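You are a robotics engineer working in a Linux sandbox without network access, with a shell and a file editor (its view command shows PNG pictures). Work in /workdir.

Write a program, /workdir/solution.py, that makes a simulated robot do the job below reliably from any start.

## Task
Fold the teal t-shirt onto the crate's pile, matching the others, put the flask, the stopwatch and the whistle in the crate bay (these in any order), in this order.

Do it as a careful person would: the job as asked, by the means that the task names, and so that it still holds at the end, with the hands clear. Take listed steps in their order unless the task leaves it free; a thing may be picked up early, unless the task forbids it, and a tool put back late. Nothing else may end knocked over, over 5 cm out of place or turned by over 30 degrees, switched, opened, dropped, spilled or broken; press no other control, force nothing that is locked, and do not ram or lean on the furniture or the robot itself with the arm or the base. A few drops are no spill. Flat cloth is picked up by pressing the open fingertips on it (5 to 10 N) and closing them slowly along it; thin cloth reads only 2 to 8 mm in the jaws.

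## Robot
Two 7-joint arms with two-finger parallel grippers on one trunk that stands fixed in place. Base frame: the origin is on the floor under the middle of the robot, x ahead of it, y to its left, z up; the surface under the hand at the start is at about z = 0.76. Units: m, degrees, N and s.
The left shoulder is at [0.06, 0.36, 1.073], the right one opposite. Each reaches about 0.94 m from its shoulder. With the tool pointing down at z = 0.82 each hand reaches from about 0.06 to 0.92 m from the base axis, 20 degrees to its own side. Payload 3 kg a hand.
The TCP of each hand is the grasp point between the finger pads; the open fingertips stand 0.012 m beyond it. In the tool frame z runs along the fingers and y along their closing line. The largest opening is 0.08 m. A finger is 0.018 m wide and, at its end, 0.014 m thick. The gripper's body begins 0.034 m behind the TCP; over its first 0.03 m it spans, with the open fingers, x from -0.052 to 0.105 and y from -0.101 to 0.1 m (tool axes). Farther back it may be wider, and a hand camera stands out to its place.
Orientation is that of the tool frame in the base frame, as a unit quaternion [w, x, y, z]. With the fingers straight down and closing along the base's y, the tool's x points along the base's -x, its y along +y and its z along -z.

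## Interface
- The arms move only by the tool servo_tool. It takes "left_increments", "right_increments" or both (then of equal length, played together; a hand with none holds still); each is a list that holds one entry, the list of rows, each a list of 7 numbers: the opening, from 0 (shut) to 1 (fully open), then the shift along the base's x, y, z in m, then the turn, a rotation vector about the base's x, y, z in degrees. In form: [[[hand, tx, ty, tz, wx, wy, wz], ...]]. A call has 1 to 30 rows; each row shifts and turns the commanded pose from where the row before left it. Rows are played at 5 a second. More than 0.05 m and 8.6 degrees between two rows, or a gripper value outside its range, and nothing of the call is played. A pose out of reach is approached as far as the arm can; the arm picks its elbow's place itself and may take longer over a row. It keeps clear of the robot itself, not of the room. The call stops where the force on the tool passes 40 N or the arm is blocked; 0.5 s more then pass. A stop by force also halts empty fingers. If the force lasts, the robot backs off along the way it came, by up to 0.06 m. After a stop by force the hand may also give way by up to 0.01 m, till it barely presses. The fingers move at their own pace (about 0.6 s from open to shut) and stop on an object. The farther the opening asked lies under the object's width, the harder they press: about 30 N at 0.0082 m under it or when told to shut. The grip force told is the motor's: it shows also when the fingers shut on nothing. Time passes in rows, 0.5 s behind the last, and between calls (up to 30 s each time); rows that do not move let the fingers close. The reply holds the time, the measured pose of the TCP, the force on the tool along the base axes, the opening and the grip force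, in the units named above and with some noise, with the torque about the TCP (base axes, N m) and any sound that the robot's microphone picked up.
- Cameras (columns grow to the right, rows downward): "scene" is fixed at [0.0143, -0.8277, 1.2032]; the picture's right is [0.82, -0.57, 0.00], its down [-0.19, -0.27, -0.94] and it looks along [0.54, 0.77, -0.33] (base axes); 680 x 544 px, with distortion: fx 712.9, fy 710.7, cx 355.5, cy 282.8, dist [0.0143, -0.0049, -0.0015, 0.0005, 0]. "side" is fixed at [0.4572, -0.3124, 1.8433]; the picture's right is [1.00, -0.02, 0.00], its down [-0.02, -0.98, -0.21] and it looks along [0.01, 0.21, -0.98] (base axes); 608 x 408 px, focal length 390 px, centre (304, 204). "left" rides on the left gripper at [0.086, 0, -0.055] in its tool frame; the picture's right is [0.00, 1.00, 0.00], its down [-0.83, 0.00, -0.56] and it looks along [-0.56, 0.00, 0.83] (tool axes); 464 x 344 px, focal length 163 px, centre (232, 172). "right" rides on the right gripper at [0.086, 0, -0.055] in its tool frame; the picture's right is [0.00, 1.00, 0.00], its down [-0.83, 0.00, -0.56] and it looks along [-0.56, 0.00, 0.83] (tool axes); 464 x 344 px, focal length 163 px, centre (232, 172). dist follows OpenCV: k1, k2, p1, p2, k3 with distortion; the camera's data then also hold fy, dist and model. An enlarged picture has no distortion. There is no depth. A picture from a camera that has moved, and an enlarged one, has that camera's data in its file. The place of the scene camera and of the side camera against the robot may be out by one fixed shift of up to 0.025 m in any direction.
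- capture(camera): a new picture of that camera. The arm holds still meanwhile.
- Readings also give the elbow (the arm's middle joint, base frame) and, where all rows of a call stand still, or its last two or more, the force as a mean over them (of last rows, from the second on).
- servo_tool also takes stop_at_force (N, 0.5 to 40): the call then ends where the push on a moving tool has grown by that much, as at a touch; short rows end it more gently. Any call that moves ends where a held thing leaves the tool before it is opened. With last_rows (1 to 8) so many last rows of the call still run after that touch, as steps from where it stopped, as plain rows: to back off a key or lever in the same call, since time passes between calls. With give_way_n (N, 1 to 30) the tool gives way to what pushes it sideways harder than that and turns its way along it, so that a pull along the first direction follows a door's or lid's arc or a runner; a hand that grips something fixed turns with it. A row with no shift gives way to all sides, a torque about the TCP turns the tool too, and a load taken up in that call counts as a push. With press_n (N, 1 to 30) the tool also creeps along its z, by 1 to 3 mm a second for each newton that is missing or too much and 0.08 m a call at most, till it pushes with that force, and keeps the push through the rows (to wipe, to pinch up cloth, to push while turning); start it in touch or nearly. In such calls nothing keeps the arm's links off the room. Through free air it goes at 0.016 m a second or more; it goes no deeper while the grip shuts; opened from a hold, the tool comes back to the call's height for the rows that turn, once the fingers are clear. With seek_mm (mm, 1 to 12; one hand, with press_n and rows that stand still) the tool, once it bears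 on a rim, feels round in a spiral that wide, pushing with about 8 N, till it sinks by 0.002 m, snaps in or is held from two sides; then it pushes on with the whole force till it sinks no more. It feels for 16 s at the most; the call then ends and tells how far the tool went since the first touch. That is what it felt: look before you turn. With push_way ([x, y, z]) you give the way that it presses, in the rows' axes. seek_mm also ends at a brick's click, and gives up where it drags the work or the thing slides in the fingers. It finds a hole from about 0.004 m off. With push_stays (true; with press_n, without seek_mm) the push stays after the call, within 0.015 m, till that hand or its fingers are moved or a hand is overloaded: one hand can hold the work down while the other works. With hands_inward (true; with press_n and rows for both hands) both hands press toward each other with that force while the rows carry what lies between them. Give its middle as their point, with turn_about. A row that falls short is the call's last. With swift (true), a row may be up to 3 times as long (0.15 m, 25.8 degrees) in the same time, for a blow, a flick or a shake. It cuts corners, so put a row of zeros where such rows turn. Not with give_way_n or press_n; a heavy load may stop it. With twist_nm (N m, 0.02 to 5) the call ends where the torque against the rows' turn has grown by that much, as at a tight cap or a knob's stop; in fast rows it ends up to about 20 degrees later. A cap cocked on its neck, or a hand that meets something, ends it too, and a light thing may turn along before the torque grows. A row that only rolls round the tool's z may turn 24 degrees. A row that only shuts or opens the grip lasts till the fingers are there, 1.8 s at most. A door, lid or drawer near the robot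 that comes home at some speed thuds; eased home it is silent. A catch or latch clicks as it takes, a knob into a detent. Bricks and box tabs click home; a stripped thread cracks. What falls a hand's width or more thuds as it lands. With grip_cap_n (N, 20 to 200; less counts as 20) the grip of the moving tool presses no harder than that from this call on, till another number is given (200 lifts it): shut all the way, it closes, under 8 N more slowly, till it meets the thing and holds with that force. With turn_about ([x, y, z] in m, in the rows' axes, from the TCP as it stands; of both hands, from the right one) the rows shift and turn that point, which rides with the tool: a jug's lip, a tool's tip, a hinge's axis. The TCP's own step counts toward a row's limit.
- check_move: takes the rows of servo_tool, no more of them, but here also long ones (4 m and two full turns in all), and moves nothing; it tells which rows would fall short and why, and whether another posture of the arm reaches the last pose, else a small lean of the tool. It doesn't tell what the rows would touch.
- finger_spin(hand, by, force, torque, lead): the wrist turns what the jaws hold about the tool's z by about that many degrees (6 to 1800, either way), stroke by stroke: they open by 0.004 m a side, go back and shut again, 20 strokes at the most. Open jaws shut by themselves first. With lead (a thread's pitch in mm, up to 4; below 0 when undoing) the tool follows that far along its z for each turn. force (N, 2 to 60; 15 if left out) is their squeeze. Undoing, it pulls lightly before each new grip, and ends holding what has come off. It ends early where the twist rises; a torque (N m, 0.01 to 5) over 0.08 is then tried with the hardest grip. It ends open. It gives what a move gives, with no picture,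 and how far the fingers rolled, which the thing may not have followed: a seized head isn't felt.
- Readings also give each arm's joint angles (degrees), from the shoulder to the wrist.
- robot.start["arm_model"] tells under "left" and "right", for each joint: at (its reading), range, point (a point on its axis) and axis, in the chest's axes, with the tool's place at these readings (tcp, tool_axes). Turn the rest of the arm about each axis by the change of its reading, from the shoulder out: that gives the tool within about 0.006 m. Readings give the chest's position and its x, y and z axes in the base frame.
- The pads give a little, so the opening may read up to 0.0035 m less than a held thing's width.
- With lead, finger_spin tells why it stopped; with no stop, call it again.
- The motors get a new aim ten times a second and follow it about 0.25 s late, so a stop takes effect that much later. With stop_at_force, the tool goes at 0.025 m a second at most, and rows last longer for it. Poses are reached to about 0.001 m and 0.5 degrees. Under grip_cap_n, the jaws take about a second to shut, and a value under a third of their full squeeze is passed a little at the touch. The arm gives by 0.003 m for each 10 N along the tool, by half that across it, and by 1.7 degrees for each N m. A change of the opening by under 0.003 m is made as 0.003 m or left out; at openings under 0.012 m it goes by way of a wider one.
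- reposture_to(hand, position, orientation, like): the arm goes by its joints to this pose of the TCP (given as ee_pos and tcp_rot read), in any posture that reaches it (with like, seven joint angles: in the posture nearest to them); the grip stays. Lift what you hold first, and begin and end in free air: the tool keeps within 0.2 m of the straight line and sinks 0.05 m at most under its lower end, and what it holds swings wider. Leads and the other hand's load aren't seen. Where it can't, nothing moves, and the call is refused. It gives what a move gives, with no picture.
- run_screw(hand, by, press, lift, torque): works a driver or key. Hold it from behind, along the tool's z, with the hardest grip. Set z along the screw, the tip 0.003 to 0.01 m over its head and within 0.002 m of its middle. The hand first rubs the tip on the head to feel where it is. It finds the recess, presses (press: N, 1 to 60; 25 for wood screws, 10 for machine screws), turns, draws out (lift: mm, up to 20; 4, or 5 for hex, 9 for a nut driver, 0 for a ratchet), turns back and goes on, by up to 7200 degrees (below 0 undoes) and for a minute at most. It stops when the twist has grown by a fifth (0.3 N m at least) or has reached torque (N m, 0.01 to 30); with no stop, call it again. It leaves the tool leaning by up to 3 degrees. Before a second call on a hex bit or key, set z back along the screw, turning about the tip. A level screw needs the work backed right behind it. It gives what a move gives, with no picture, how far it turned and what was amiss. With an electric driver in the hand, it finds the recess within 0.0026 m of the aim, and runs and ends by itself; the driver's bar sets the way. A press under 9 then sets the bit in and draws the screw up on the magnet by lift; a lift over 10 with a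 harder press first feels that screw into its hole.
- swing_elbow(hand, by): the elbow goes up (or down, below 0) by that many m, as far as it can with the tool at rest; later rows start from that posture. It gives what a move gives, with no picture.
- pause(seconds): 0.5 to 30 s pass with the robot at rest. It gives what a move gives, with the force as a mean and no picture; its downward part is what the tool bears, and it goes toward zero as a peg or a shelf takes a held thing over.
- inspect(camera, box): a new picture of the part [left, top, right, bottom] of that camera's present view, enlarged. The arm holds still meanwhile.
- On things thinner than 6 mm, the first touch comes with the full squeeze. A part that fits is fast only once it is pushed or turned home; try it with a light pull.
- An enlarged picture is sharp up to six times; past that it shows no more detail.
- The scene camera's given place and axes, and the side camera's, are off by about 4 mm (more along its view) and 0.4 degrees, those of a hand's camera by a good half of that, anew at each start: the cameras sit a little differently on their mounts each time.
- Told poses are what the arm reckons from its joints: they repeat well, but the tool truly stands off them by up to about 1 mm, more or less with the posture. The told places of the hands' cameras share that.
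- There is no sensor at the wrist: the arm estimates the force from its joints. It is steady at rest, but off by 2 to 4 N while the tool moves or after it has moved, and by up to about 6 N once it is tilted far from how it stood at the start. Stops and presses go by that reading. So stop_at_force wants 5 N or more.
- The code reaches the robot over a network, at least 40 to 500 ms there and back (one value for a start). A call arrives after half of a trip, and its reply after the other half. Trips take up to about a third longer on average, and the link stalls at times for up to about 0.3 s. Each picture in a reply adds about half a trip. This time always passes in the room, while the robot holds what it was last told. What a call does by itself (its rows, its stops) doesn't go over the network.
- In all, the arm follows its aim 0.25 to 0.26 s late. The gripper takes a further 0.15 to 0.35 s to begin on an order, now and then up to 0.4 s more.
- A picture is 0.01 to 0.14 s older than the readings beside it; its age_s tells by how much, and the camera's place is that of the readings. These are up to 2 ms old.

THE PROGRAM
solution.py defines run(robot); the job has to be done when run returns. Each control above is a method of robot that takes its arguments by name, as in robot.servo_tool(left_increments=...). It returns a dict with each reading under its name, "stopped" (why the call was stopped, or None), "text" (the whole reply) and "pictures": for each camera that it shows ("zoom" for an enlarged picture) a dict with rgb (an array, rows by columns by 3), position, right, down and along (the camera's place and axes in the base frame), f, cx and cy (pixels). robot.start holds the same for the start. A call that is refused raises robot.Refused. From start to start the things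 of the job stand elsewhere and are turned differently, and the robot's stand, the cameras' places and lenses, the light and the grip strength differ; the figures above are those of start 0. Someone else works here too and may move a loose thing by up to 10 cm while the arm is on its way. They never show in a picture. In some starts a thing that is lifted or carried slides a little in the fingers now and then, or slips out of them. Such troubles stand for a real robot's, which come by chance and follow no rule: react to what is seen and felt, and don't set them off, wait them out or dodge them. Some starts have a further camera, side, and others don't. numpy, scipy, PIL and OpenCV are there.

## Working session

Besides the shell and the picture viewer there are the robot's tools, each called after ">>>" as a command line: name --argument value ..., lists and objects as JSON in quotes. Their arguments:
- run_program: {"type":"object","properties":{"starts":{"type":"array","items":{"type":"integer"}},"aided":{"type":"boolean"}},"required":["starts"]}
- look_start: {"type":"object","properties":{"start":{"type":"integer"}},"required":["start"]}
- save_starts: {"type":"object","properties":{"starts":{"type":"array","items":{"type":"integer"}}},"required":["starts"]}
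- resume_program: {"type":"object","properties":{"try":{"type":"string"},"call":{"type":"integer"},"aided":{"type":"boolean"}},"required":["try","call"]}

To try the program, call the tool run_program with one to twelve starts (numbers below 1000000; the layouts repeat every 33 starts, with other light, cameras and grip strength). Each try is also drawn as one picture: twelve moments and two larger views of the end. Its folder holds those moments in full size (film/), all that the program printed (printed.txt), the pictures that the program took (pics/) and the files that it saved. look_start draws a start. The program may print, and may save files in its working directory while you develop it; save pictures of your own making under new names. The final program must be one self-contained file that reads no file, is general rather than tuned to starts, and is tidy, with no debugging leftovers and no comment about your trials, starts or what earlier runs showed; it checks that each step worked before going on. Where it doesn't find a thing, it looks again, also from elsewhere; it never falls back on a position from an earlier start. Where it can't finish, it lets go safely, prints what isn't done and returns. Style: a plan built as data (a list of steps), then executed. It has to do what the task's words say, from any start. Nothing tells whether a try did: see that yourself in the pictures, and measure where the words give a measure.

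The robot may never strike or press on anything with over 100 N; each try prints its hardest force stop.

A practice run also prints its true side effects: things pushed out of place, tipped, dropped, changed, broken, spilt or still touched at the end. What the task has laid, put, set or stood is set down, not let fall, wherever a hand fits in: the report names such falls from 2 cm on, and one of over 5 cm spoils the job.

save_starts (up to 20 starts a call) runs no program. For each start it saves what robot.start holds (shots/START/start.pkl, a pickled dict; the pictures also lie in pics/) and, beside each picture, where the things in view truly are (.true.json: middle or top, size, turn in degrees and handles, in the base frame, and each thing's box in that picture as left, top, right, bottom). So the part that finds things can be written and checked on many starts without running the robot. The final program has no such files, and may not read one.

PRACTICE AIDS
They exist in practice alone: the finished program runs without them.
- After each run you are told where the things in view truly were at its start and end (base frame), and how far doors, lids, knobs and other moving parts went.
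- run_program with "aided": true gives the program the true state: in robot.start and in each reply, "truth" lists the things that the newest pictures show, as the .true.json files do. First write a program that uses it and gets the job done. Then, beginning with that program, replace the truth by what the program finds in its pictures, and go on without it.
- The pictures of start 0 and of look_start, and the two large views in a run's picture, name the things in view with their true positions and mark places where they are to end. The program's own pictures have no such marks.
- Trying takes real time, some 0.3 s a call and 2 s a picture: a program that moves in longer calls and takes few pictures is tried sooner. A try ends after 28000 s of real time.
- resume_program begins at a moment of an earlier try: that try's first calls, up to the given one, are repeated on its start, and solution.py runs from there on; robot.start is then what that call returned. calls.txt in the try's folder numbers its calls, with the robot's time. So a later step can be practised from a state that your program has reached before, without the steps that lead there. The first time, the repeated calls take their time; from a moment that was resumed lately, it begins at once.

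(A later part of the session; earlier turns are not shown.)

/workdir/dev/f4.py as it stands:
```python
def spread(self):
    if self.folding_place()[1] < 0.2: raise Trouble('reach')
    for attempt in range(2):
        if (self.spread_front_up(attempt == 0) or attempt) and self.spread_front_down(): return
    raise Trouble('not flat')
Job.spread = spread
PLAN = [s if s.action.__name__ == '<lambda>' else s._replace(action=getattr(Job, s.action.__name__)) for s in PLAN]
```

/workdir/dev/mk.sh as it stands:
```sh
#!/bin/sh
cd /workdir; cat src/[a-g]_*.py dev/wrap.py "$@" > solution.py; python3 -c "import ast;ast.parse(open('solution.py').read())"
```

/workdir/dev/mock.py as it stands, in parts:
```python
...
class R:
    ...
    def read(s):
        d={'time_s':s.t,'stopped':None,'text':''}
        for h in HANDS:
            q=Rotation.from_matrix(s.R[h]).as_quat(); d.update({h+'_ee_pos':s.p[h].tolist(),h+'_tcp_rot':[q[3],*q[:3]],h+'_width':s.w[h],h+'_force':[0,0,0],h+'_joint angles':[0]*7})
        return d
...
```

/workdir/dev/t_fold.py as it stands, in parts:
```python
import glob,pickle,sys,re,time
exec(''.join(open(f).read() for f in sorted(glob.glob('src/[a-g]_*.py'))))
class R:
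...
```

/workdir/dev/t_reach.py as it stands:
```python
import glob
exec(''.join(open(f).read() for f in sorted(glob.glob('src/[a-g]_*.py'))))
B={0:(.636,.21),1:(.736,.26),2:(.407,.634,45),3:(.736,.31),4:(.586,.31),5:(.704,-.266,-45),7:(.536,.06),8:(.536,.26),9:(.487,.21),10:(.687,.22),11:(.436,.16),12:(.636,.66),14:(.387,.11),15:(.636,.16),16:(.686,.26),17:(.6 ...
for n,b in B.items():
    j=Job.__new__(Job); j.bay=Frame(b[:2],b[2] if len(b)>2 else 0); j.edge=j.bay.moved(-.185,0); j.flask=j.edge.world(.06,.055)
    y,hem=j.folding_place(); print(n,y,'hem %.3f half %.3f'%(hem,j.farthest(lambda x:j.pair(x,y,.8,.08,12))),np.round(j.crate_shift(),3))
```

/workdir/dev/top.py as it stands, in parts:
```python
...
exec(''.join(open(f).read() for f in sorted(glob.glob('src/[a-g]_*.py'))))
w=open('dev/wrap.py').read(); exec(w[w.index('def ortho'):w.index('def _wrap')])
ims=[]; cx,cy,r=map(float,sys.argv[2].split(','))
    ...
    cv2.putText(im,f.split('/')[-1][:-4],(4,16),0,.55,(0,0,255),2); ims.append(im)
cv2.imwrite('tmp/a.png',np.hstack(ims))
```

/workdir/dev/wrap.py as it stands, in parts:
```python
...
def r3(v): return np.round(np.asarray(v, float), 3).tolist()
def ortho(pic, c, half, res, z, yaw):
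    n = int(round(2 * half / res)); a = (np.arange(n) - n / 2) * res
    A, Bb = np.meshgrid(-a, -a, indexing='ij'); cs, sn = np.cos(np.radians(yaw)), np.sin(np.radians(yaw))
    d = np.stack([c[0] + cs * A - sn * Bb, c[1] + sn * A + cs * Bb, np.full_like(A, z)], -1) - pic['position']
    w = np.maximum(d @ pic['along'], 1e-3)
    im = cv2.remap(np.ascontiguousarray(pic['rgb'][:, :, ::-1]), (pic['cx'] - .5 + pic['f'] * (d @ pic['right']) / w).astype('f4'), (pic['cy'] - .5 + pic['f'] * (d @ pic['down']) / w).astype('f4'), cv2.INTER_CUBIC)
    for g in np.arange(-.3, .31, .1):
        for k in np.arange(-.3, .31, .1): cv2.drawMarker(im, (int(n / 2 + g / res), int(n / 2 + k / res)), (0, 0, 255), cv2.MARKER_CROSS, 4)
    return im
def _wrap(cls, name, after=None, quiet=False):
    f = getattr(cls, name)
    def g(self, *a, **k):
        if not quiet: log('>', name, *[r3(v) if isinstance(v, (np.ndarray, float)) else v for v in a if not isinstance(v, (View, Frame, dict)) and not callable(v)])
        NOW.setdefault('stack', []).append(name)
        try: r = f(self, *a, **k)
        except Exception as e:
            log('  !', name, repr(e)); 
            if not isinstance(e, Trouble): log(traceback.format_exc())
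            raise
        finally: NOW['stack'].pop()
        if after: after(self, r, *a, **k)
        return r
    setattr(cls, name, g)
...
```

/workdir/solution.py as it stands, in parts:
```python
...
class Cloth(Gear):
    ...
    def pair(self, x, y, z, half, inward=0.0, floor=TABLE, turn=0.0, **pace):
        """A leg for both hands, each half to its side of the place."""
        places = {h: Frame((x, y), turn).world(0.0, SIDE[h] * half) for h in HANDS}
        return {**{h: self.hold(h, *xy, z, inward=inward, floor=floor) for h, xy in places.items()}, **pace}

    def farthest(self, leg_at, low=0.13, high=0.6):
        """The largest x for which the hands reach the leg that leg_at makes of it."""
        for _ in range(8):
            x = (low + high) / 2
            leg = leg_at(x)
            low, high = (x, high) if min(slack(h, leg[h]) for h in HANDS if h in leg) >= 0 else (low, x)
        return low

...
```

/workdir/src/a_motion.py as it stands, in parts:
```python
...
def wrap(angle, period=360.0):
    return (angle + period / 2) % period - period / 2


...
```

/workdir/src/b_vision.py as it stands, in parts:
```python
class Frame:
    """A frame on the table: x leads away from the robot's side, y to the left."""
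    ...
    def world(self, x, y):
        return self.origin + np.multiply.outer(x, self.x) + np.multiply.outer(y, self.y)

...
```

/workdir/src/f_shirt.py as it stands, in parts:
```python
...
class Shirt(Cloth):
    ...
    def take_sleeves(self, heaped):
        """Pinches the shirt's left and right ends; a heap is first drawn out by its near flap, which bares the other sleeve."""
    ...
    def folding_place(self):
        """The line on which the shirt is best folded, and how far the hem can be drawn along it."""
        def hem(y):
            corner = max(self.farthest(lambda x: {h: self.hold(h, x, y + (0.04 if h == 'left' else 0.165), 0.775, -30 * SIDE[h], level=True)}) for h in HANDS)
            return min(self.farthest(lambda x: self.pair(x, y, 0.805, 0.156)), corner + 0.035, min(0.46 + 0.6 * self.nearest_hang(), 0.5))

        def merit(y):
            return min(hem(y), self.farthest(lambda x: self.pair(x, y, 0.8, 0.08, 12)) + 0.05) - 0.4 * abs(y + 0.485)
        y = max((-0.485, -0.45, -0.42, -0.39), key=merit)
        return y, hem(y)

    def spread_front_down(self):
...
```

```bash
cd /workdir && python3 - <<'E'
import glob,pickle
exec(''.join(open(f).read() for f in sorted(glob.glob('src/[a-g]_*.py'))))
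w=open('dev/wrap.py').read(); exec(w[w.index('def ortho'):w.index('def _wrap')])
ims=[];seen=set()
for r in sorted(glob.glob('runs/0[12]*'),reverse=True):
    n=int(r.split('start')[1])%33
    f=sorted(glob.glob(r+'/*take_sleeves.pkl'))
    if n in (8,9,11,14,18,29,31,32) and n not in seen and f:
        seen.add(n); d=pickle.load(open(f[0],'rb')); e=Frame(*d['edge'])
        im=ortho(d['pic'],e.world(0.3,-0.7),0.33,0.33/190,0.77,e.yaw).copy(); im=np.clip(im*(125/np.median(im[im>0])),0,255).astype('u1')
        cv2.putText(im,str(n),(4,16),0,.6,(0,0,255),2); ims.append(im)
ims+=[ims[0]*0]*(-len(ims)%3)
cv2.imwrite('tmp/a.png',np.vstack([np.hstack(ims[i:i+3]) for i in range(0,len(ims),3)]))
E
```

```text
(no output)
```

View /workdir/tmp/a.png

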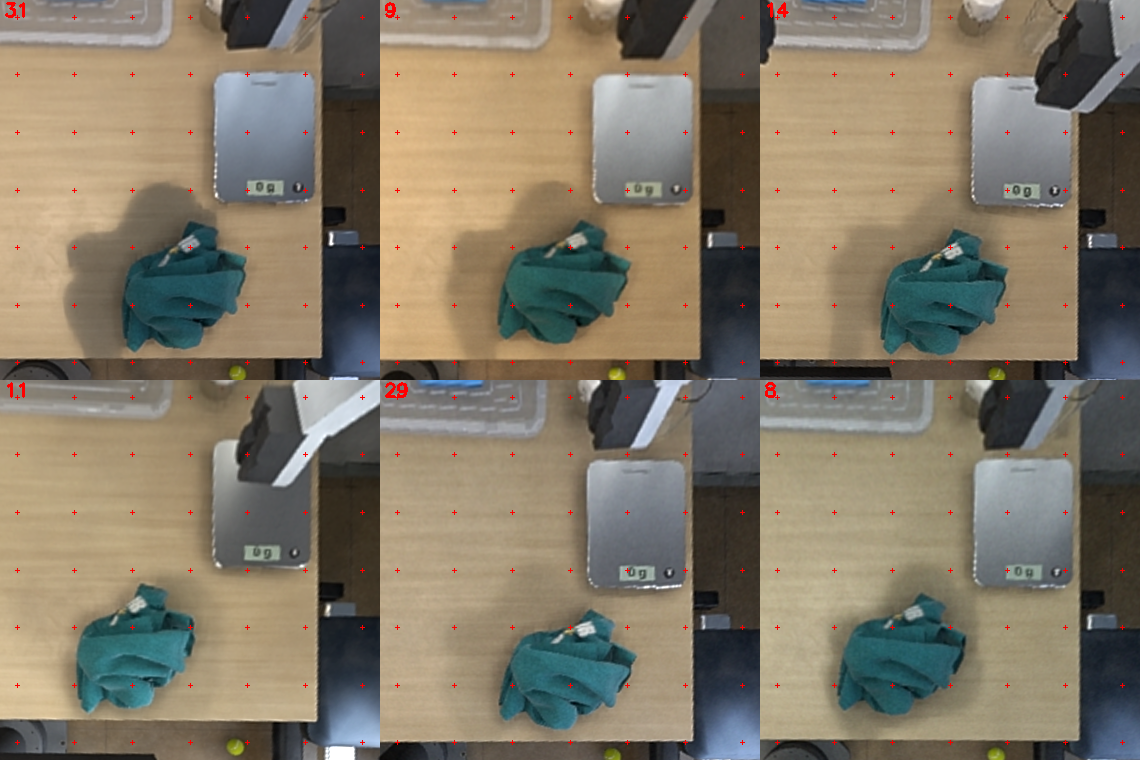

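```bash
cd /workdir && python3 - <<'E'
p='src/f_shirt.py'; s=open(p).read()
old=s[s.index("        def merit(y):"):s.index("        return y, hem(y)")]
new='''        def merit(y):
            clear_of_bay = y < -0.48 and hem(y) > 0.467
            return min(hem(y), self.farthest(lambda x: self.pair(x, y, 0.8, 0.08, 12)) + 0.05) - 0.4 * abs(y + 0.45) + 0.03 * clear_of_bay
        y = max((-0.45, -0.42, -0.39, -0.485), key=merit)
'''
s=s.replace(old,new); open(p,'w').write(s)
E
python3 dev/t_reach.py | cut -d' ' -f1-6 | tr '\n' '|'; sh dev/mk.sh dev/f4.py && python3 dev/mock.py 2>&1 | tail -2; cp solution.py tmp/sol_027.py; cat src/d_gear.py
```

```text
0 -0.39 hem 0.411 half 0.369|1 -0.42 hem 0.319 half 0.277|2 -0.45 hem 0.130 half 0.130|3 -0.45 hem 0.308 half 0.288|4 -0.45 hem 0.459 half 0.438|5 -0.45 hem 0.132 half 0.130|7 -0.39 hem 0.424 half 0.352|8 -0.485 hem 0.469 half 0.440|9 -0.485 hem 0.474 half 0.451|10 -0.39 hem 0.365 half 0.323|11 -0.485 hem 0.500 half 0.457|12 -0.485 hem 0.415 half 0.372|14 -0.485 hem 0.500 half 0.453|15 -0.39 hem 0.385 half 0.337|16 -0.45 hem 0.358 half 0.314|17 -0.39 hem 0.361 half 0.319|18 -0.485 hem 0.474 half 0.444|20 -0.39 hem 0.500 half 0.451|23 -0.39 hem 0.462 half 0.418|24 -0.42 hem 0.383 half 0.393|26 -0.45 hem 0.407 half 0.363|27 -0.39 hem 0.500 half 0.448|28 -0.39 hem 0.315 half 0.167|29 -0.485 hem 0.500 half 0.541|32 -0.485 hem 0.474 half 0.521|  File "<string>", line 1140, in check_pile
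Trouble: the shirt does not match the pile


GEAR = {
    'flask': dict(find=find_flask, width=(0.036, 0.056), opening=1.0, radius=0.026, slot=0.1, hold=0.108),
    'stopwatch': dict(find=find_stopwatch, width=(0.044, 0.058), opening=0.9, radius=0.034, slot=-0.033, hold=0.015),
    'whistle': dict(find=find_whistle, width=(0.011, 0.028), opening=0.47, radius=0.034, slot=-0.089, hold=0.015),
}
OUTLOOKS = [(-0.08, 0.0, 1.1, 0.2), (-0.04, 0.15, 1.06, 0.2), (-0.04, -0.15, 1.06, 0.2), (0.0, 0.0, 1.2, 0.32),
            (0.1, 0.3, 1.1, 0.25), (0.1, -0.3, 1.1, 0.25)]


class Gear(Room):
    """Puts the small things in the crate's bay."""

    def in_bay(self, xy):
        return bool((abs(self.bay.local(xy)) < [0.05, 0.134]).all())

    def spot(self, name, view, hand, centre, radius):
        """Place and direction of a thing, taken from an enlarged picture where that shows it."""
        find = GEAR[name]['find']
        rough = find(view, centre, radius)
        near = self.close_up(hand, view, rough[0] if rough else centre, BOARD + 0.02, 0.13 if rough else radius)
        return find(near, rough[0] if rough else centre, 0.04 if rough else radius) or rough

    def search(self, name, first):
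        """Looks for a thing in front of the crate and farther round it, beginning with the given one of its outlooks."""
        for x, y, z, radius in np.roll(OUTLOOKS, -first, axis=0):
            centre = self.bay.world(x, y)
            hand = self.best_hand(centre, self.bay.origin)
            view = self.look(centre, hand, z)
            found = self.spot(name, view, hand, centre, radius)
            if found:
                others = {n: GEAR[n]['find'](view, centre, radius) for n in GEAR if n != name}
                return found, {n: f[0] for n, f in others.items() if f}
        raise Trouble('the %s was not found' % name)

    def grasp_yaw(self, name, hand, xy, way, others):
        """The turn of the hand that grips the thing rightly and leaves the most room round fingers and body."""
        def room(yaw):
            frame = Frame(xy, yaw)
            fingers = frame.world(*np.meshgrid([-0.01, 0.01], np.array([-1, 1]) * (0.04 * GEAR[name]['opening'] + 0.016)))
            gaps = [(abs(self.bay.local(fingers) - [0.144, 0.0]) - [0.2, 0.14]).max(-1).min()]
            for n, place in others.items():
                tall = n == 'flask'
                outline = body(pose(xy, 0.0, yaw))[:, :2] if tall else fingers
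                gaps.append(np.linalg.norm(outline - place, axis=-1).min() - GEAR[n]['radius'])
            return min(*gaps, 0.02) - 1e-5 * abs(wrap(yaw - self.bay.yaw))
        if way is None:
            return bearing(hand, xy)
        offsets = (0, 180) if name == 'whistle' else (0, 15, -15, 30, -30, 180, 165, 195, 150, 210)
        yaws = [way + o + 360 * k for o in offsets for k in (-2, -1, 0, 1)]
        yaws = [y for y in yaws if wrist_allows(hand, xy, y)]
        return max(yaws, key=lambda y: room(y) - 1e-5 * abs(y - self.bay.yaw))

    def touch_down(self, hand, lowest):
        """Lowers the hand till it, or what it holds, meets something, and eases off."""
        rows = [[self.aim[hand][6], 0, 0, -0.004, 0, 0, 0]] * min(max(int(np.ceil((self.place(hand)[2] - lowest) / 0.004)), 1), 28)
        self.send({hand: rows}, stop_at_force=7)
        self.aim[hand][:3] = self.place(hand)

    def pick(self, name, hand, xy, way, others):
        """Takes the thing up; gives the pose at which it was gripped, or None if it is not in the hand."""
        kind = GEAR[name]
        for _ in range(4):
            yaw = self.grasp_yaw(name, hand, xy, way, others)
            self.travel({hand: reach(hand, xy, BOARD + kind['hold'] + 0.1, yaw, 1.0)})
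            found = self.spot(name, self.picture(hand), hand, xy, 0.13)
            if not found:
                return None
            moved = np.linalg.norm(found[0] - xy)
            xy, way = found
            if moved < 0.015:
                break
        if way is not None:
            yaw = min((self.grasp_yaw(name, hand, xy, way, others) + 180 * k for k in (-2, -1, 0, 1, 2)), key=lambda y: abs(y - yaw))
        z = BOARD + kind['hold']
        above = [{hand: reach(hand, xy, z + rise, yaw, kind['opening'], True), 'step': 0.025, 'rows': 3} for rise in (0.05, 0.012 * (name != 'flask'))]
        if self.go(*above):
            return None
        if name != 'flask':
            self.touch_down(hand, TABLE + 0.008)
            self.go({hand: self.at(hand, z=self.aim[hand][2] + 0.002)})
        taken = self.at(hand, grip=0.0)
        self.go({hand: taken, 'rows': 4}, grip_cap_n=40)
        if self.holds(name, hand):
            self.go({hand: raised(taken, 0.03), 'step': 0.015}, {hand: raised(taken, 0.09)})
        return taken if self.holds(name, hand) else None

    def holds(self, name, hand):
        low, high = GEAR[name]['width']
        return low < self.width(hand) < high

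    def set_down(self, name, hand, taken):
        """Lowers the thing in its slot as level as it lay; if it meets something, tries a little aside, and at last takes it back."""
        slot, floor = GEAR[name]['slot'], BAY_FLOOR + GEAR[name]['hold']
        xy = self.bay.world(0.0, slot)
        yaws = [y for y in self.bay.yaw + np.array([0, -180, 180]) if wrist_allows(hand, xy, y)]
        yaw = yaws[0] if abs(yaws[0] - bearing(hand, xy)) < 100 else yaws[-1]
        lean, over = taken[4:6] @ direction(taken[3]) * direction(yaw), max(taken[2] + 0.09, 0.95)
        self.go({hand: self.at(hand, z=over)}, {hand: reach(hand, xy, over, yaw, lean=lean), 'step': 0.035})
        for x, y in ((0.0, 0.0), (0.0, -0.006), (-0.01, 0.005), (0.01, -0.004), (0.0, -0.012)):
            if not self.holds(name, hand):
                break
            xy = self.bay.world(x, slot + y * np.sign(slot if name != 'stopwatch' else 1))
            above = reach(hand, xy, floor + 0.06, yaw, level=True, lean=lean)
            if not self.go({hand: self.at(hand, z=max(self.aim[hand][2], above[2]))}, {hand: above, 'step': 0.025}):
                self.touch_down(hand, floor - 0.02)
                if self.aim[hand][2] < floor + (0.02 if name == 'flask' else 0.009):
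                    break
        else:
            self.go({hand: self.at(hand, z=over)}, {hand: raised(taken, over - taken[2])}, {hand: raised(taken, 0.03)})
            self.touch_down(hand, taken[2] - 0.01)
        self.open_and_leave(hand)

    def open_and_leave(self, hand):
        grip = min((self.width(hand) + 0.008) / 0.08, 1.0)
        self.go({hand: self.at(hand, grip=grip), 'rows': 4})
        self.go({hand: self.at(hand, z=self.aim[hand][2] + 0.05), 'step': 0.02}, {hand: self.at(hand, z=max(self.aim[hand][2] + 0.06, 0.98))})

    def free_hands(self):
        """Sets down whatever a hand still holds, and lifts the hands clear."""
        for hand in HANDS:
            if self.aim[hand][6] == 0 and self.width(hand) > 0.001:
                self.touch_down(hand, TABLE + 0.015)
            if self.aim[hand][6] == 0 or self.aim[hand][2] < 0.95:
                self.open_and_leave(hand)

    def stow(self, name):
        """Puts one thing in the bay, and looks that it lies there."""
        for attempt in range(6):
            self.find_bay()
            (xy, way), others = self.search(name, attempt // 2)
            if self.in_bay(xy):
                return
            if attempt == 5:
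                break
            hand = self.best_hand(xy, self.bay.world(0.0, GEAR[name]['slot']), self.bay.origin, measure=slack if way is None else ease)
            taken = self.pick(name, hand, xy, way, others)
            if taken is None:
                self.open_and_leave(hand)
            else:
                self.set_down(name, hand, taken)
        raise Trouble('the %s is not in the bay' % name)
```

>>> run_program --starts '[122,126,51,65,55,106]'

```text
start 122: the program ran to its end; ended at 498 s after 220 calls; force stops 1, the hardest at 40 N; side effects: none; picture: runs/027_start122/film.png
truly, at the start (base frame, m): teal t-shirt middle [0.574, -0.38, 0.79], its own corners (two of the hem, then the upper outer ends) [[0.498, -0.354, 0.762], [0.561, -0.408, 0.765], [0.555, -0.465, 0.761], [0.526, -0.287, 0.761]], the middle of its top edge [0.671, -0.413, 0.769], 18% lying open; flask middle [0.454, 0.291, 0.836], turned -97.0 degrees; crate bay top [0.586, 0.21, 0.768], turned -90.0 degrees; stopwatch middle [0.458, 0.201, 0.778], turned -89.0 degrees; whistle middle [0.456, 0.111, 0.778], turned -77.0 degrees; gear board middle [0.457, 0.198, 0.764], turned -89.0 degrees; table box right latch middle [0.56, 0.604, 0.879], turned to 148.0 degrees (shut 0.0, open 150.0); squad crate middle [0.73, 0.21, 0.787], turned -90.0 degrees; folded teal t-shirt middle [0.782, 0.214, 0.799], turned -89.0 degrees; folded teal t-shirt middle [0.78, 0.211, 0.778], turned -91.0 degrees
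truly, at the end (base frame, m): teal t-shirt middle [0.782, 0.217, 0.824], its own corners (two of the hem, then the upper outer ends) [[0.887, 0.267, 0.825], [0.891, 0.192, 0.832], [0.784, 0.134, 0.823], [0.789, 0.262, 0.818]], the middle of its top edge [0.903, 0.196, 0.824], 29% lying open; flask middle [0.587, 0.308, 0.835], turned -84.0 degrees; crate bay top [0.593, 0.211, 0.768], turned -89.0 degrees; stopwatch middle [0.597, 0.18, 0.777], turned -128.0 degrees; whistle middle [0.585, 0.122, 0.777], turned 21.0 degrees; squad crate middle [0.737, 0.213, 0.787], turned -89.0 degrees; folded teal t-shirt middle [0.789, 0.219, 0.799], turned -89.0 degrees; folded teal t-shirt middle [0.787, 0.216, 0.778], turned -90.0 degrees; gear board middle [0.457, 0.198, 0.764], turned -89.0 degrees
truly, parts that move: table box right latch turns from 0 (shut) to 150 (open) degrees: 148 at the start, 148 to 148 on the way, 148 at the end; kitchen scale tare button slides from 0 (shut) to 2 (open) mm: -0 at the start, -0 to -0 on the way, -0 at the end; dial turns from 0 (shut) to 355 (open) degrees: 0 at the start, 0 to 0 on the way, 0 at the end; table box carry handle turns from 0 (shut) to 92 (open) degrees: -0 at the start, -0 to -0 on the way, -0 at the end

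start 126: the program ran to its end; ended at 430 s after 180 calls; force stops 1, the hardest at 40 N; side effects: none; picture: runs/027_start126/film.png
truly, at the start (base frame, m): teal t-shirt middle [0.315, -0.651, 0.79], its own corners (two of the hem, then the upper outer ends) [[0.237, -0.631, 0.762], [0.304, -0.679, 0.765], [0.304, -0.736, 0.761], [0.259, -0.562, 0.761]], the middle of its top edge [0.414, -0.674, 0.769], 18% lying open; flask middle [0.261, 0.092, 0.836], turned -99.0 degrees; crate bay top [0.386, 0.01, 0.768], turned -90.0 degrees; stopwatch middle [0.261, 0.002, 0.778], turned -91.0 degrees; whistle middle [0.256, -0.087, 0.778], turned -79.0 degrees; folded teal t-shirt middle [0.582, 0.014, 0.799], turned -89.0 degrees; squad crate middle [0.53, 0.01, 0.787], turned -90.0 degrees; folded teal t-shirt middle [0.58, 0.011, 0.778], turned -91.0 degrees; gear board middle [0.26, -0.001, 0.764], turned -91.0 degrees; kitchen scale tare button middle [0.494, -0.865, 0.779], slid to -0.0 (shut 0.0, open 0.002); kitchen scale middle [0.58, -0.81, 0.769], turned -90.0 degrees
truly, at the end (base frame, m): teal t-shirt middle [0.573, 0.015, 0.823], its own corners (two of the hem, then the upper outer ends) [[0.679, 0.026, 0.817], [0.686, -0.041, 0.823], [0.579, -0.034, 0.824], [0.551, 0.108, 0.825]], the middle of its top edge [0.692, 0.017, 0.818], 28% lying open; flask middle [0.384, 0.108, 0.835], turned -45.0 degrees; crate bay top [0.386, 0.01, 0.768], turned -90.0 degrees; stopwatch middle [0.39, -0.027, 0.777], turned -135.0 degrees; whistle middle [0.378, -0.084, 0.777], turned 18.0 degrees; squad crate middle [0.53, 0.01, 0.787], turned -90.0 degrees; folded teal t-shirt middle [0.582, 0.014, 0.799], turned -89.0 degrees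; gear board middle [0.26, -0.001, 0.764], turned -91.0 degrees; folded teal t-shirt middle [0.58, 0.011, 0.778], turned -91.0 degrees
truly, parts that move: kitchen scale tare button slides from 0 (shut) to 2 (open) mm: -0 at the start, -0 to -0 on the way, -0 at the end; table box right latch turns from 0 (shut) to 150 (open) degrees: 148 at the start, 148 to 148 on the way, 148 at the end; table box left latch turns from 0 (shut) to 150 (open) degrees: 148 at the start, 148 to 148 on the way, 148 at the end; dial turns from 0 (shut) to 355 (open) degrees: 0 at the start, 0 to 0 on the way, 0 at the end; table box carry handle turns from 0 (shut) to 92 (open) degrees: -0 at the start, -0 to -0 on the way, -0 at the end

start 51: the program ran to its end; ended at 402 s after 175 calls; force stops 0; side effects: none; picture: runs/027_start51/film.png
truly, at the start (base frame, m): teal t-shirt middle [0.431, -0.458, 0.79], its own corners (two of the hem, then the upper outer ends) [[0.357, -0.427, 0.762], [0.416, -0.485, 0.765], [0.408, -0.541, 0.761], [0.388, -0.362, 0.761]], the middle of its top edge [0.526, -0.495, 0.769], 18% lying open; flask middle [0.354, 0.274, 0.836], turned -97.0 degrees; crate bay top [0.486, 0.197, 0.768], turned -91.0 degrees; stopwatch middle [0.357, 0.184, 0.778], turned -89.0 degrees; whistle middle [0.356, 0.095, 0.778], turned -77.0 degrees; folded teal t-shirt middle [0.682, 0.199, 0.799], turned -90.0 degrees; squad crate middle [0.63, 0.195, 0.787], turned -91.0 degrees; folded teal t-shirt middle [0.68, 0.196, 0.778], turned -92.0 degrees; gear board middle [0.356, 0.181, 0.764], turned -89.0 degrees
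truly, at the end (base frame, m): teal t-shirt middle [0.683, 0.201, 0.824], its own corners (two of the hem, then the upper outer ends) [[0.789, 0.226, 0.817], [0.785, 0.163, 0.833], [0.709, 0.116, 0.819], [0.713, 0.283, 0.823]], the middle of its top edge [0.799, 0.207, 0.821], 28% lying open; flask middle [0.487, 0.295, 0.835], turned -82.0 degrees; crate bay top [0.486, 0.197, 0.768], turned -91.0 degrees; stopwatch middle [0.494, 0.161, 0.777], turned -132.0 degrees; whistle middle [0.475, 0.104, 0.777], turned 18.0 degrees; squad crate middle [0.63, 0.195, 0.787], turned -91.0 degrees; folded teal t-shirt middle [0.682, 0.199, 0.799], turned -90.0 degrees; gear board middle [0.356, 0.181, 0.764], turned -89.0 degrees; folded teal t-shirt middle [0.68, 0.196, 0.778], turned -92.0 degrees
truly, parts that move: table box right latch turns from 0 (shut) to 150 (open) degrees: 148 at the start, 148 to 148 on the way, 148 at the end; dial turns from 0 (shut) to 355 (open) degrees: 0 at the start, 0 to 0 on the way, 0 at the end; table box carry handle turns from 0 (shut) to 92 (open) degrees: -0 at the start, -0 to -0 on the way, -0 at the end; kitchen scale tare button slides from 0 (shut) to 2 (open) mm: -0 at the start, -0 to -0 on the way, -0 at the end; table box left latch turns from 0 (shut) to 150 (open) degrees: 148 at the start, 148 to 148 on the way, 148 at the end

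start 65: the program ran to its end; ended at 393 s after 175 calls; force stops 1, the hardest at 40 N; side effects: none; picture: runs/027_start65/film.png
truly, at the start (base frame, m): teal t-shirt middle [0.444, -0.26, 0.79], its own corners (two of the hem, then the upper outer ends) [[0.368, -0.235, 0.762], [0.431, -0.288, 0.765], [0.427, -0.345, 0.761], [0.394, -0.168, 0.761]], the middle of its top edge [0.542, -0.291, 0.769], 18% lying open; flask middle [0.373, 0.375, 0.836], turned -101.0 degrees; crate bay top [0.486, 0.31, 0.768], turned -90.0 degrees; stopwatch middle [0.37, 0.285, 0.778], turned -93.0 degrees; whistle middle [0.362, 0.195, 0.778], turned -81.0 degrees; squad crate middle [0.63, 0.31, 0.787], turned -90.0 degrees; gear board middle [0.369, 0.282, 0.764], turned -93.0 degrees; folded teal t-shirt middle [0.682, 0.314, 0.799], turned -89.0 degrees; folded teal t-shirt middle [0.68, 0.311, 0.778], turned -91.0 degrees; table box right latch middle [0.429, 0.754, 0.879], turned to 148.0 degrees (shut 0.0, open 150.0)
truly, at the end (base frame, m): teal t-shirt middle [0.673, 0.298, 0.824], its own corners (two of the hem, then the upper outer ends) [[0.767, 0.312, 0.816], [0.794, 0.256, 0.811], [0.675, 0.234, 0.824], [0.701, 0.371, 0.819]], the middle of its top edge [0.79, 0.282, 0.815], 26% lying open; flask middle [0.48, 0.393, 0.835], turned -104.0 degrees; crate bay top [0.489, 0.29, 0.768], turned -89.0 degrees; stopwatch middle [0.491, 0.254, 0.777], turned -139.0 degrees; whistle middle [0.473, 0.198, 0.777], turned 16.0 degrees; gear board middle [0.369, 0.282, 0.764], turned -93.0 degrees; squad crate middle [0.633, 0.294, 0.787], turned -89.0 degrees; folded teal t-shirt middle [0.685, 0.299, 0.799], turned -88.0 degrees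; folded teal t-shirt middle [0.682, 0.296, 0.778], turned -89.0 degrees
truly, parts that move: table box right latch turns from 0 (shut) to 150 (open) degrees: 148 at the start, 148 to 148 on the way, 148 at the end; kitchen scale tare button slides from 0 (shut) to 2 (open) mm: -0 at the start, -0 to -0 on the way, -0 at the end; dial turns from 0 (shut) to 355 (open) degrees: 0 at the start, 0 to 0 on the way, 0 at the end; table box carry handle turns from 0 (shut) to 92 (open) degrees: -0 at the start, -0 to -0 on the way, -0 at the end

start 55: the program ran to its end; ended at 502 s after 197 calls; force stops 0; side effects: none; picture: runs/027_start55/film.png
truly, at the start (base frame, m): teal t-shirt middle [0.658, -0.408, 0.79], its own corners (two of the hem, then the upper outer ends) [[0.581, -0.386, 0.762], [0.646, -0.436, 0.765], [0.644, -0.493, 0.761], [0.605, -0.317, 0.761]], the middle of its top edge [0.757, -0.434, 0.769], 18% lying open; flask middle [0.613, 0.328, 0.836], turned -99.0 degrees; crate bay top [0.736, 0.26, 0.768], turned -90.0 degrees; stopwatch middle [0.613, 0.238, 0.778], turned -91.0 degrees; whistle middle [0.608, 0.149, 0.778], turned -79.0 degrees; gear board middle [0.612, 0.235, 0.764], turned -91.0 degrees; squad crate middle [0.88, 0.26, 0.787], turned -90.0 degrees; folded teal t-shirt middle [0.932, 0.264, 0.799], turned -89.0 degrees; folded teal t-shirt middle [0.93, 0.261, 0.778], turned -91.0 degrees; table box right latch middle [0.726, 0.651, 0.879], turned to 148.0 degrees (shut 0.0, open 150.0)
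truly, at the end (base frame, m): teal t-shirt middle [0.927, 0.263, 0.823], its own corners (two of the hem, then the upper outer ends) [[1.005, 0.282, 0.822], [1.02, 0.226, 0.826], [0.938, 0.182, 0.821], [0.931, 0.34, 0.823]], the middle of its top edge [1.051, 0.266, 0.811], 29% lying open; flask middle [0.736, 0.354, 0.835], turned -95.0 degrees; crate bay top [0.738, 0.255, 0.768], turned -89.0 degrees; stopwatch middle [0.742, 0.217, 0.777], turned -125.0 degrees; whistle middle [0.751, 0.169, 0.777], turned -160.0 degrees; gear board middle [0.612, 0.235, 0.764], turned -91.0 degrees; squad crate middle [0.882, 0.258, 0.787], turned -89.0 degrees; folded teal t-shirt middle [0.935, 0.263, 0.799], turned -88.0 degrees; folded teal t-shirt middle [0.932, 0.26, 0.778], turned -90.0 degrees
truly, parts that move: table box right latch turns from 0 (shut) to 150 (open) degrees: 148 at the start, 148 to 148 on the way, 148 at the end; dial turns from 0 (shut) to 355 (open) degrees: 0 at the start, 0 to 0 on the way, 0 at the end; table box carry handle turns from 0 (shut) to 92 (open) degrees: -0 at the start, -0 to -0 on the way, -0 at the end; kitchen scale tare button slides from 0 (shut) to 2 (open) mm: -0 at the start, -0 to -0 on the way, -0 at the end

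start 106: the program ran to its end; ended at 435 s after 167 calls; force stops 0; side effects: none; picture: runs/027_start106/film.png
truly, at the start (base frame, m): teal t-shirt middle [0.465, -0.539, 0.79], its own corners (two of the hem, then the upper outer ends) [[0.385, -0.528, 0.762], [0.457, -0.569, 0.765], [0.463, -0.626, 0.761], [0.4, -0.457, 0.761]], the middle of its top edge [0.567, -0.552, 0.769], 18% lying open; flask middle [0.41, 0.132, 0.836], turned -99.0 degrees; crate bay top [0.536, 0.06, 0.768], turned -90.0 degrees; stopwatch middle [0.41, 0.042, 0.778], turned -91.0 degrees; whistle middle [0.405, -0.048, 0.778], turned -79.0 degrees; gear board middle [0.409, 0.039, 0.764], turned -91.0 degrees; squad crate middle [0.68, 0.06, 0.787], turned -90.0 degrees; folded teal t-shirt middle [0.732, 0.064, 0.799], turned -89.0 degrees; folded teal t-shirt middle [0.73, 0.061, 0.778], turned -91.0 degrees
truly, at the end (base frame, m): teal t-shirt middle [0.724, 0.063, 0.822], its own corners (two of the hem, then the upper outer ends) [[0.85, 0.086, 0.821], [0.83, 0.025, 0.818], [0.727, 0.004, 0.822], [0.732, 0.139, 0.818]], the middle of its top edge [0.83, 0.063, 0.817], 30% lying open; flask middle [0.532, 0.158, 0.835], turned -66.0 degrees; crate bay top [0.536, 0.06, 0.768], turned -90.0 degrees; stopwatch middle [0.536, 0.022, 0.777], turned -134.0 degrees; whistle middle [0.524, -0.034, 0.777], turned 16.0 degrees; gear board middle [0.409, 0.039, 0.764], turned -91.0 degrees; squad crate middle [0.68, 0.06, 0.787], turned -90.0 degrees; folded teal t-shirt middle [0.732, 0.064, 0.799], turned -89.0 degrees; folded teal t-shirt middle [0.73, 0.061, 0.778], turned -91.0 degrees
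truly, parts that move: table box right latch turns from 0 (shut) to 150 (open) degrees: 148 at the start, 148 to 148 on the way, 148 at the end; kitchen scale tare button slides from 0 (shut) to 2 (open) mm: -0 at the start, -0 to -0 on the way, -0 at the end; dial turns from 0 (shut) to 355 (open) degrees: 0 at the start, 0 to 0 on the way, 0 at the end; table box carry handle turns from 0 (shut) to 92 (open) degrees: -0 at the start, -0 to -0 on the way, -0 at the end
```

```bash
cd /workdir && python3 dev/pile.py 027; python3 dev/stats.py 027; for s in 122 126 65; do echo == $s; grep -B4 -A3 "40 N" runs/027_start$s/log.txt | grep -v STOPPED | sed 's/(the readings.*measured one//; s/np.float64//g' | cut -c1-210 | head -9; done
```

```text
027_start106 x [-120 -114  112  120] y [-108 -102  106  114] size [0.24  0.222] fill 0.91
027_start122 x [-123 -116  109  118] y [-116 -110  109  115] size [0.241 0.23 ] fill 0.92
027_start126 x [-120 -116  108  120] y [-110 -105  101  107] size [0.24  0.217] fill 0.92
027_start51 x [-112 -108  117  128] y [-109 -104  111  119] size [0.241 0.228] fill 0.90
027_start55 x [-132 -126  105  117] y [-111 -107  105  111] size [0.249 0.222] fill 0.91
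027_start65 x [-124 -119  104  116] y [-112 -104  102  112] size [0.24  0.224] fill 0.87
027 106  far 0.438/0.456 near -0.002 half 0.165 sh-ax  -6 skew  0.1 sh [101, -99] mid [102, -104] hem [94, -110] r0 r0 r40 r0 | print 0.086   6
027 122  far 0.478/0.502 near 0.028 half 0.145 sh-ax -13 skew -1.7 sh [92, -104] mid [108, -100] hem [98, -96] r20 r0 r90 r0 | print 0.104  -6
027 126  far 0.520/0.546 near 0.074 half 0.141 sh-ax -16 skew -1.4 sh [86, -94] mid [99, -99] hem [90, -103] r0 r0 r90 r0 | print 0.097  -5
027 51   far 0.496/0.518 near 0.046 half 0.160 sh-ax -12 skew -1.9 sh [95, -111] mid [103, -99] hem [92, -98] r-1 r-1 r-1 r-1 | print 0.096  -4
027 55   far 0.356/0.376 near -0.004 half 0.211 sh-ax   9 skew -0.8 sh [100, -98] mid [110, -104] hem [89, -97] r180 r0 r0 r0 | print 0.115  -2
027 65   far 0.514/0.520 near 0.042 half 0.152 sh-ax -33 skew -3.5 sh [98, -96] mid [100, -86] hem [88, -94] r0 r0 r0 r0 | print 0.099  -6
== 122
  476  95.9     9  r [0.84, -0.068, 0.872] w0.0356 f[0.8, -0.1, 0.2] j3 40
  478  97.4     4  r [0.84, -0.067, 0.871] w0.0356 f[1.1, 0.0, -0.7] j3 40
  480  99.0     2  r [0.834, -0.069, 0.929] w0.0315 f[10.0, 0.2, -17.6] j3 39
  481 100.4     16 stopped in row 2 (right hand): the force on the tool passed its limit at 40 N  l [0.866, -0.024, 0.984] w0.0320 f[-0.9, -2.5, 0.9] j3 8 r [0.832, -0.07, 0.929] w0.0315 f[-1.9, 0.0, -2.3] j3 3
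  482 100.4 SEEN x [0.087, 0.479] y [-0.155, -0.351] sides [[-158, -247], [-173, -319], [-223, -347], [-227, -349], [-229, -351]] flask [0.05, 0.095] print 0 
  482 100.4 = take_sleeves False
  484 102.9     4  l [0.865, -0.024, 0.984] w0.0562 f[-1.6, -1.4, 0.3] j3 8 r [0.832, -0.07, 0.929] w0.0554 f[-1.3, 1.0, -1.4] j3 38
  487 105.2     2  l [0.865, -0.025, 1.019] w0.0562 f[-0.8, -2.1, 0.4] j3 30 r [0.83, -0.071, 0.952] w0.0554 f[0.2, 0.6, -0.3] j3 36
  489 106.9     16  l [0.862, -0.022, 1.029] w0.0562 f[-4.2, -3.9, 11.2] j3 30 r [0.816, -0.082, 0.979] w0.0585 f[3.0, 2.6, -12.1] j3 26
== 126
 1884 348.9 > pick stopwatch left [0.258, 0.002] 9.077
 1888 352.7     12  l [0.258, 0.002, 0.886] w0.0801 f[-0.7, -0.7, 1.7] j3 23
 1890 352.7 spot stopwatch ([0.258, 0.004], 10)
 1892 355.3     6  l [0.258, 0.004, 0.795] w0.0720 f[1.6, 0.5, 1.1] j3 12
 1895 356.9     7 stopped in row 5 (left hand): the force on the tool passed its limit at 40 N  l [0.258, 0.003, 0.782] w0.0720 f[0.4, 0.2, 1.2] j3 6
 1897 357.8     1  l [0.258, 0.003, 0.783] w0.0720 f[0.1, -0.5, 0.2] j3 6
 1900 360.0     4  l [0.258, 0.003, 0.784] w0.0502 f[0.3, -0.2, 0.7] j3 5
 1902 361.5     4  l [0.258, 0.004, 0.873] w0.0502 f[-0.5, -1.5, -0.8] j3 8
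--
== 65
 1862 363.4 > pick whistle left [0.364, 0.184] 82.399
 1866 367.5     15  l [0.364, 0.186, 0.885] w0.0799 f[-1.0, -1.0, -0.7] j3 0
 1868 367.5 spot whistle ([0.364, 0.184], 83)
 1870 369.6     6  l [0.364, 0.184, 0.795] w0.0377 f[-2.4, -1.4, 0.0] j3 1
 1872 371.1     7 stopped in row 5 (left hand): the force on the tool passed its limit at 40 N  l [0.365, 0.184, 0.781] w0.0377 f[-1.5, 0.7, -1.2] j3 0
 1873 372.1     1  l [0.365, 0.184, 0.784] w0.0377 f[-0.2, -0.9, -0.7] j3 1
 1876 373.9     4  l [0.365, 0.183, 0.783] w0.0201 f[0.2, -0.3, -0.2] j3 -1
 1878 375.3     4  l [0.364, 0.184, 0.873] w0.0201 f[0.8, -1.7, -1.6] j3 1
```

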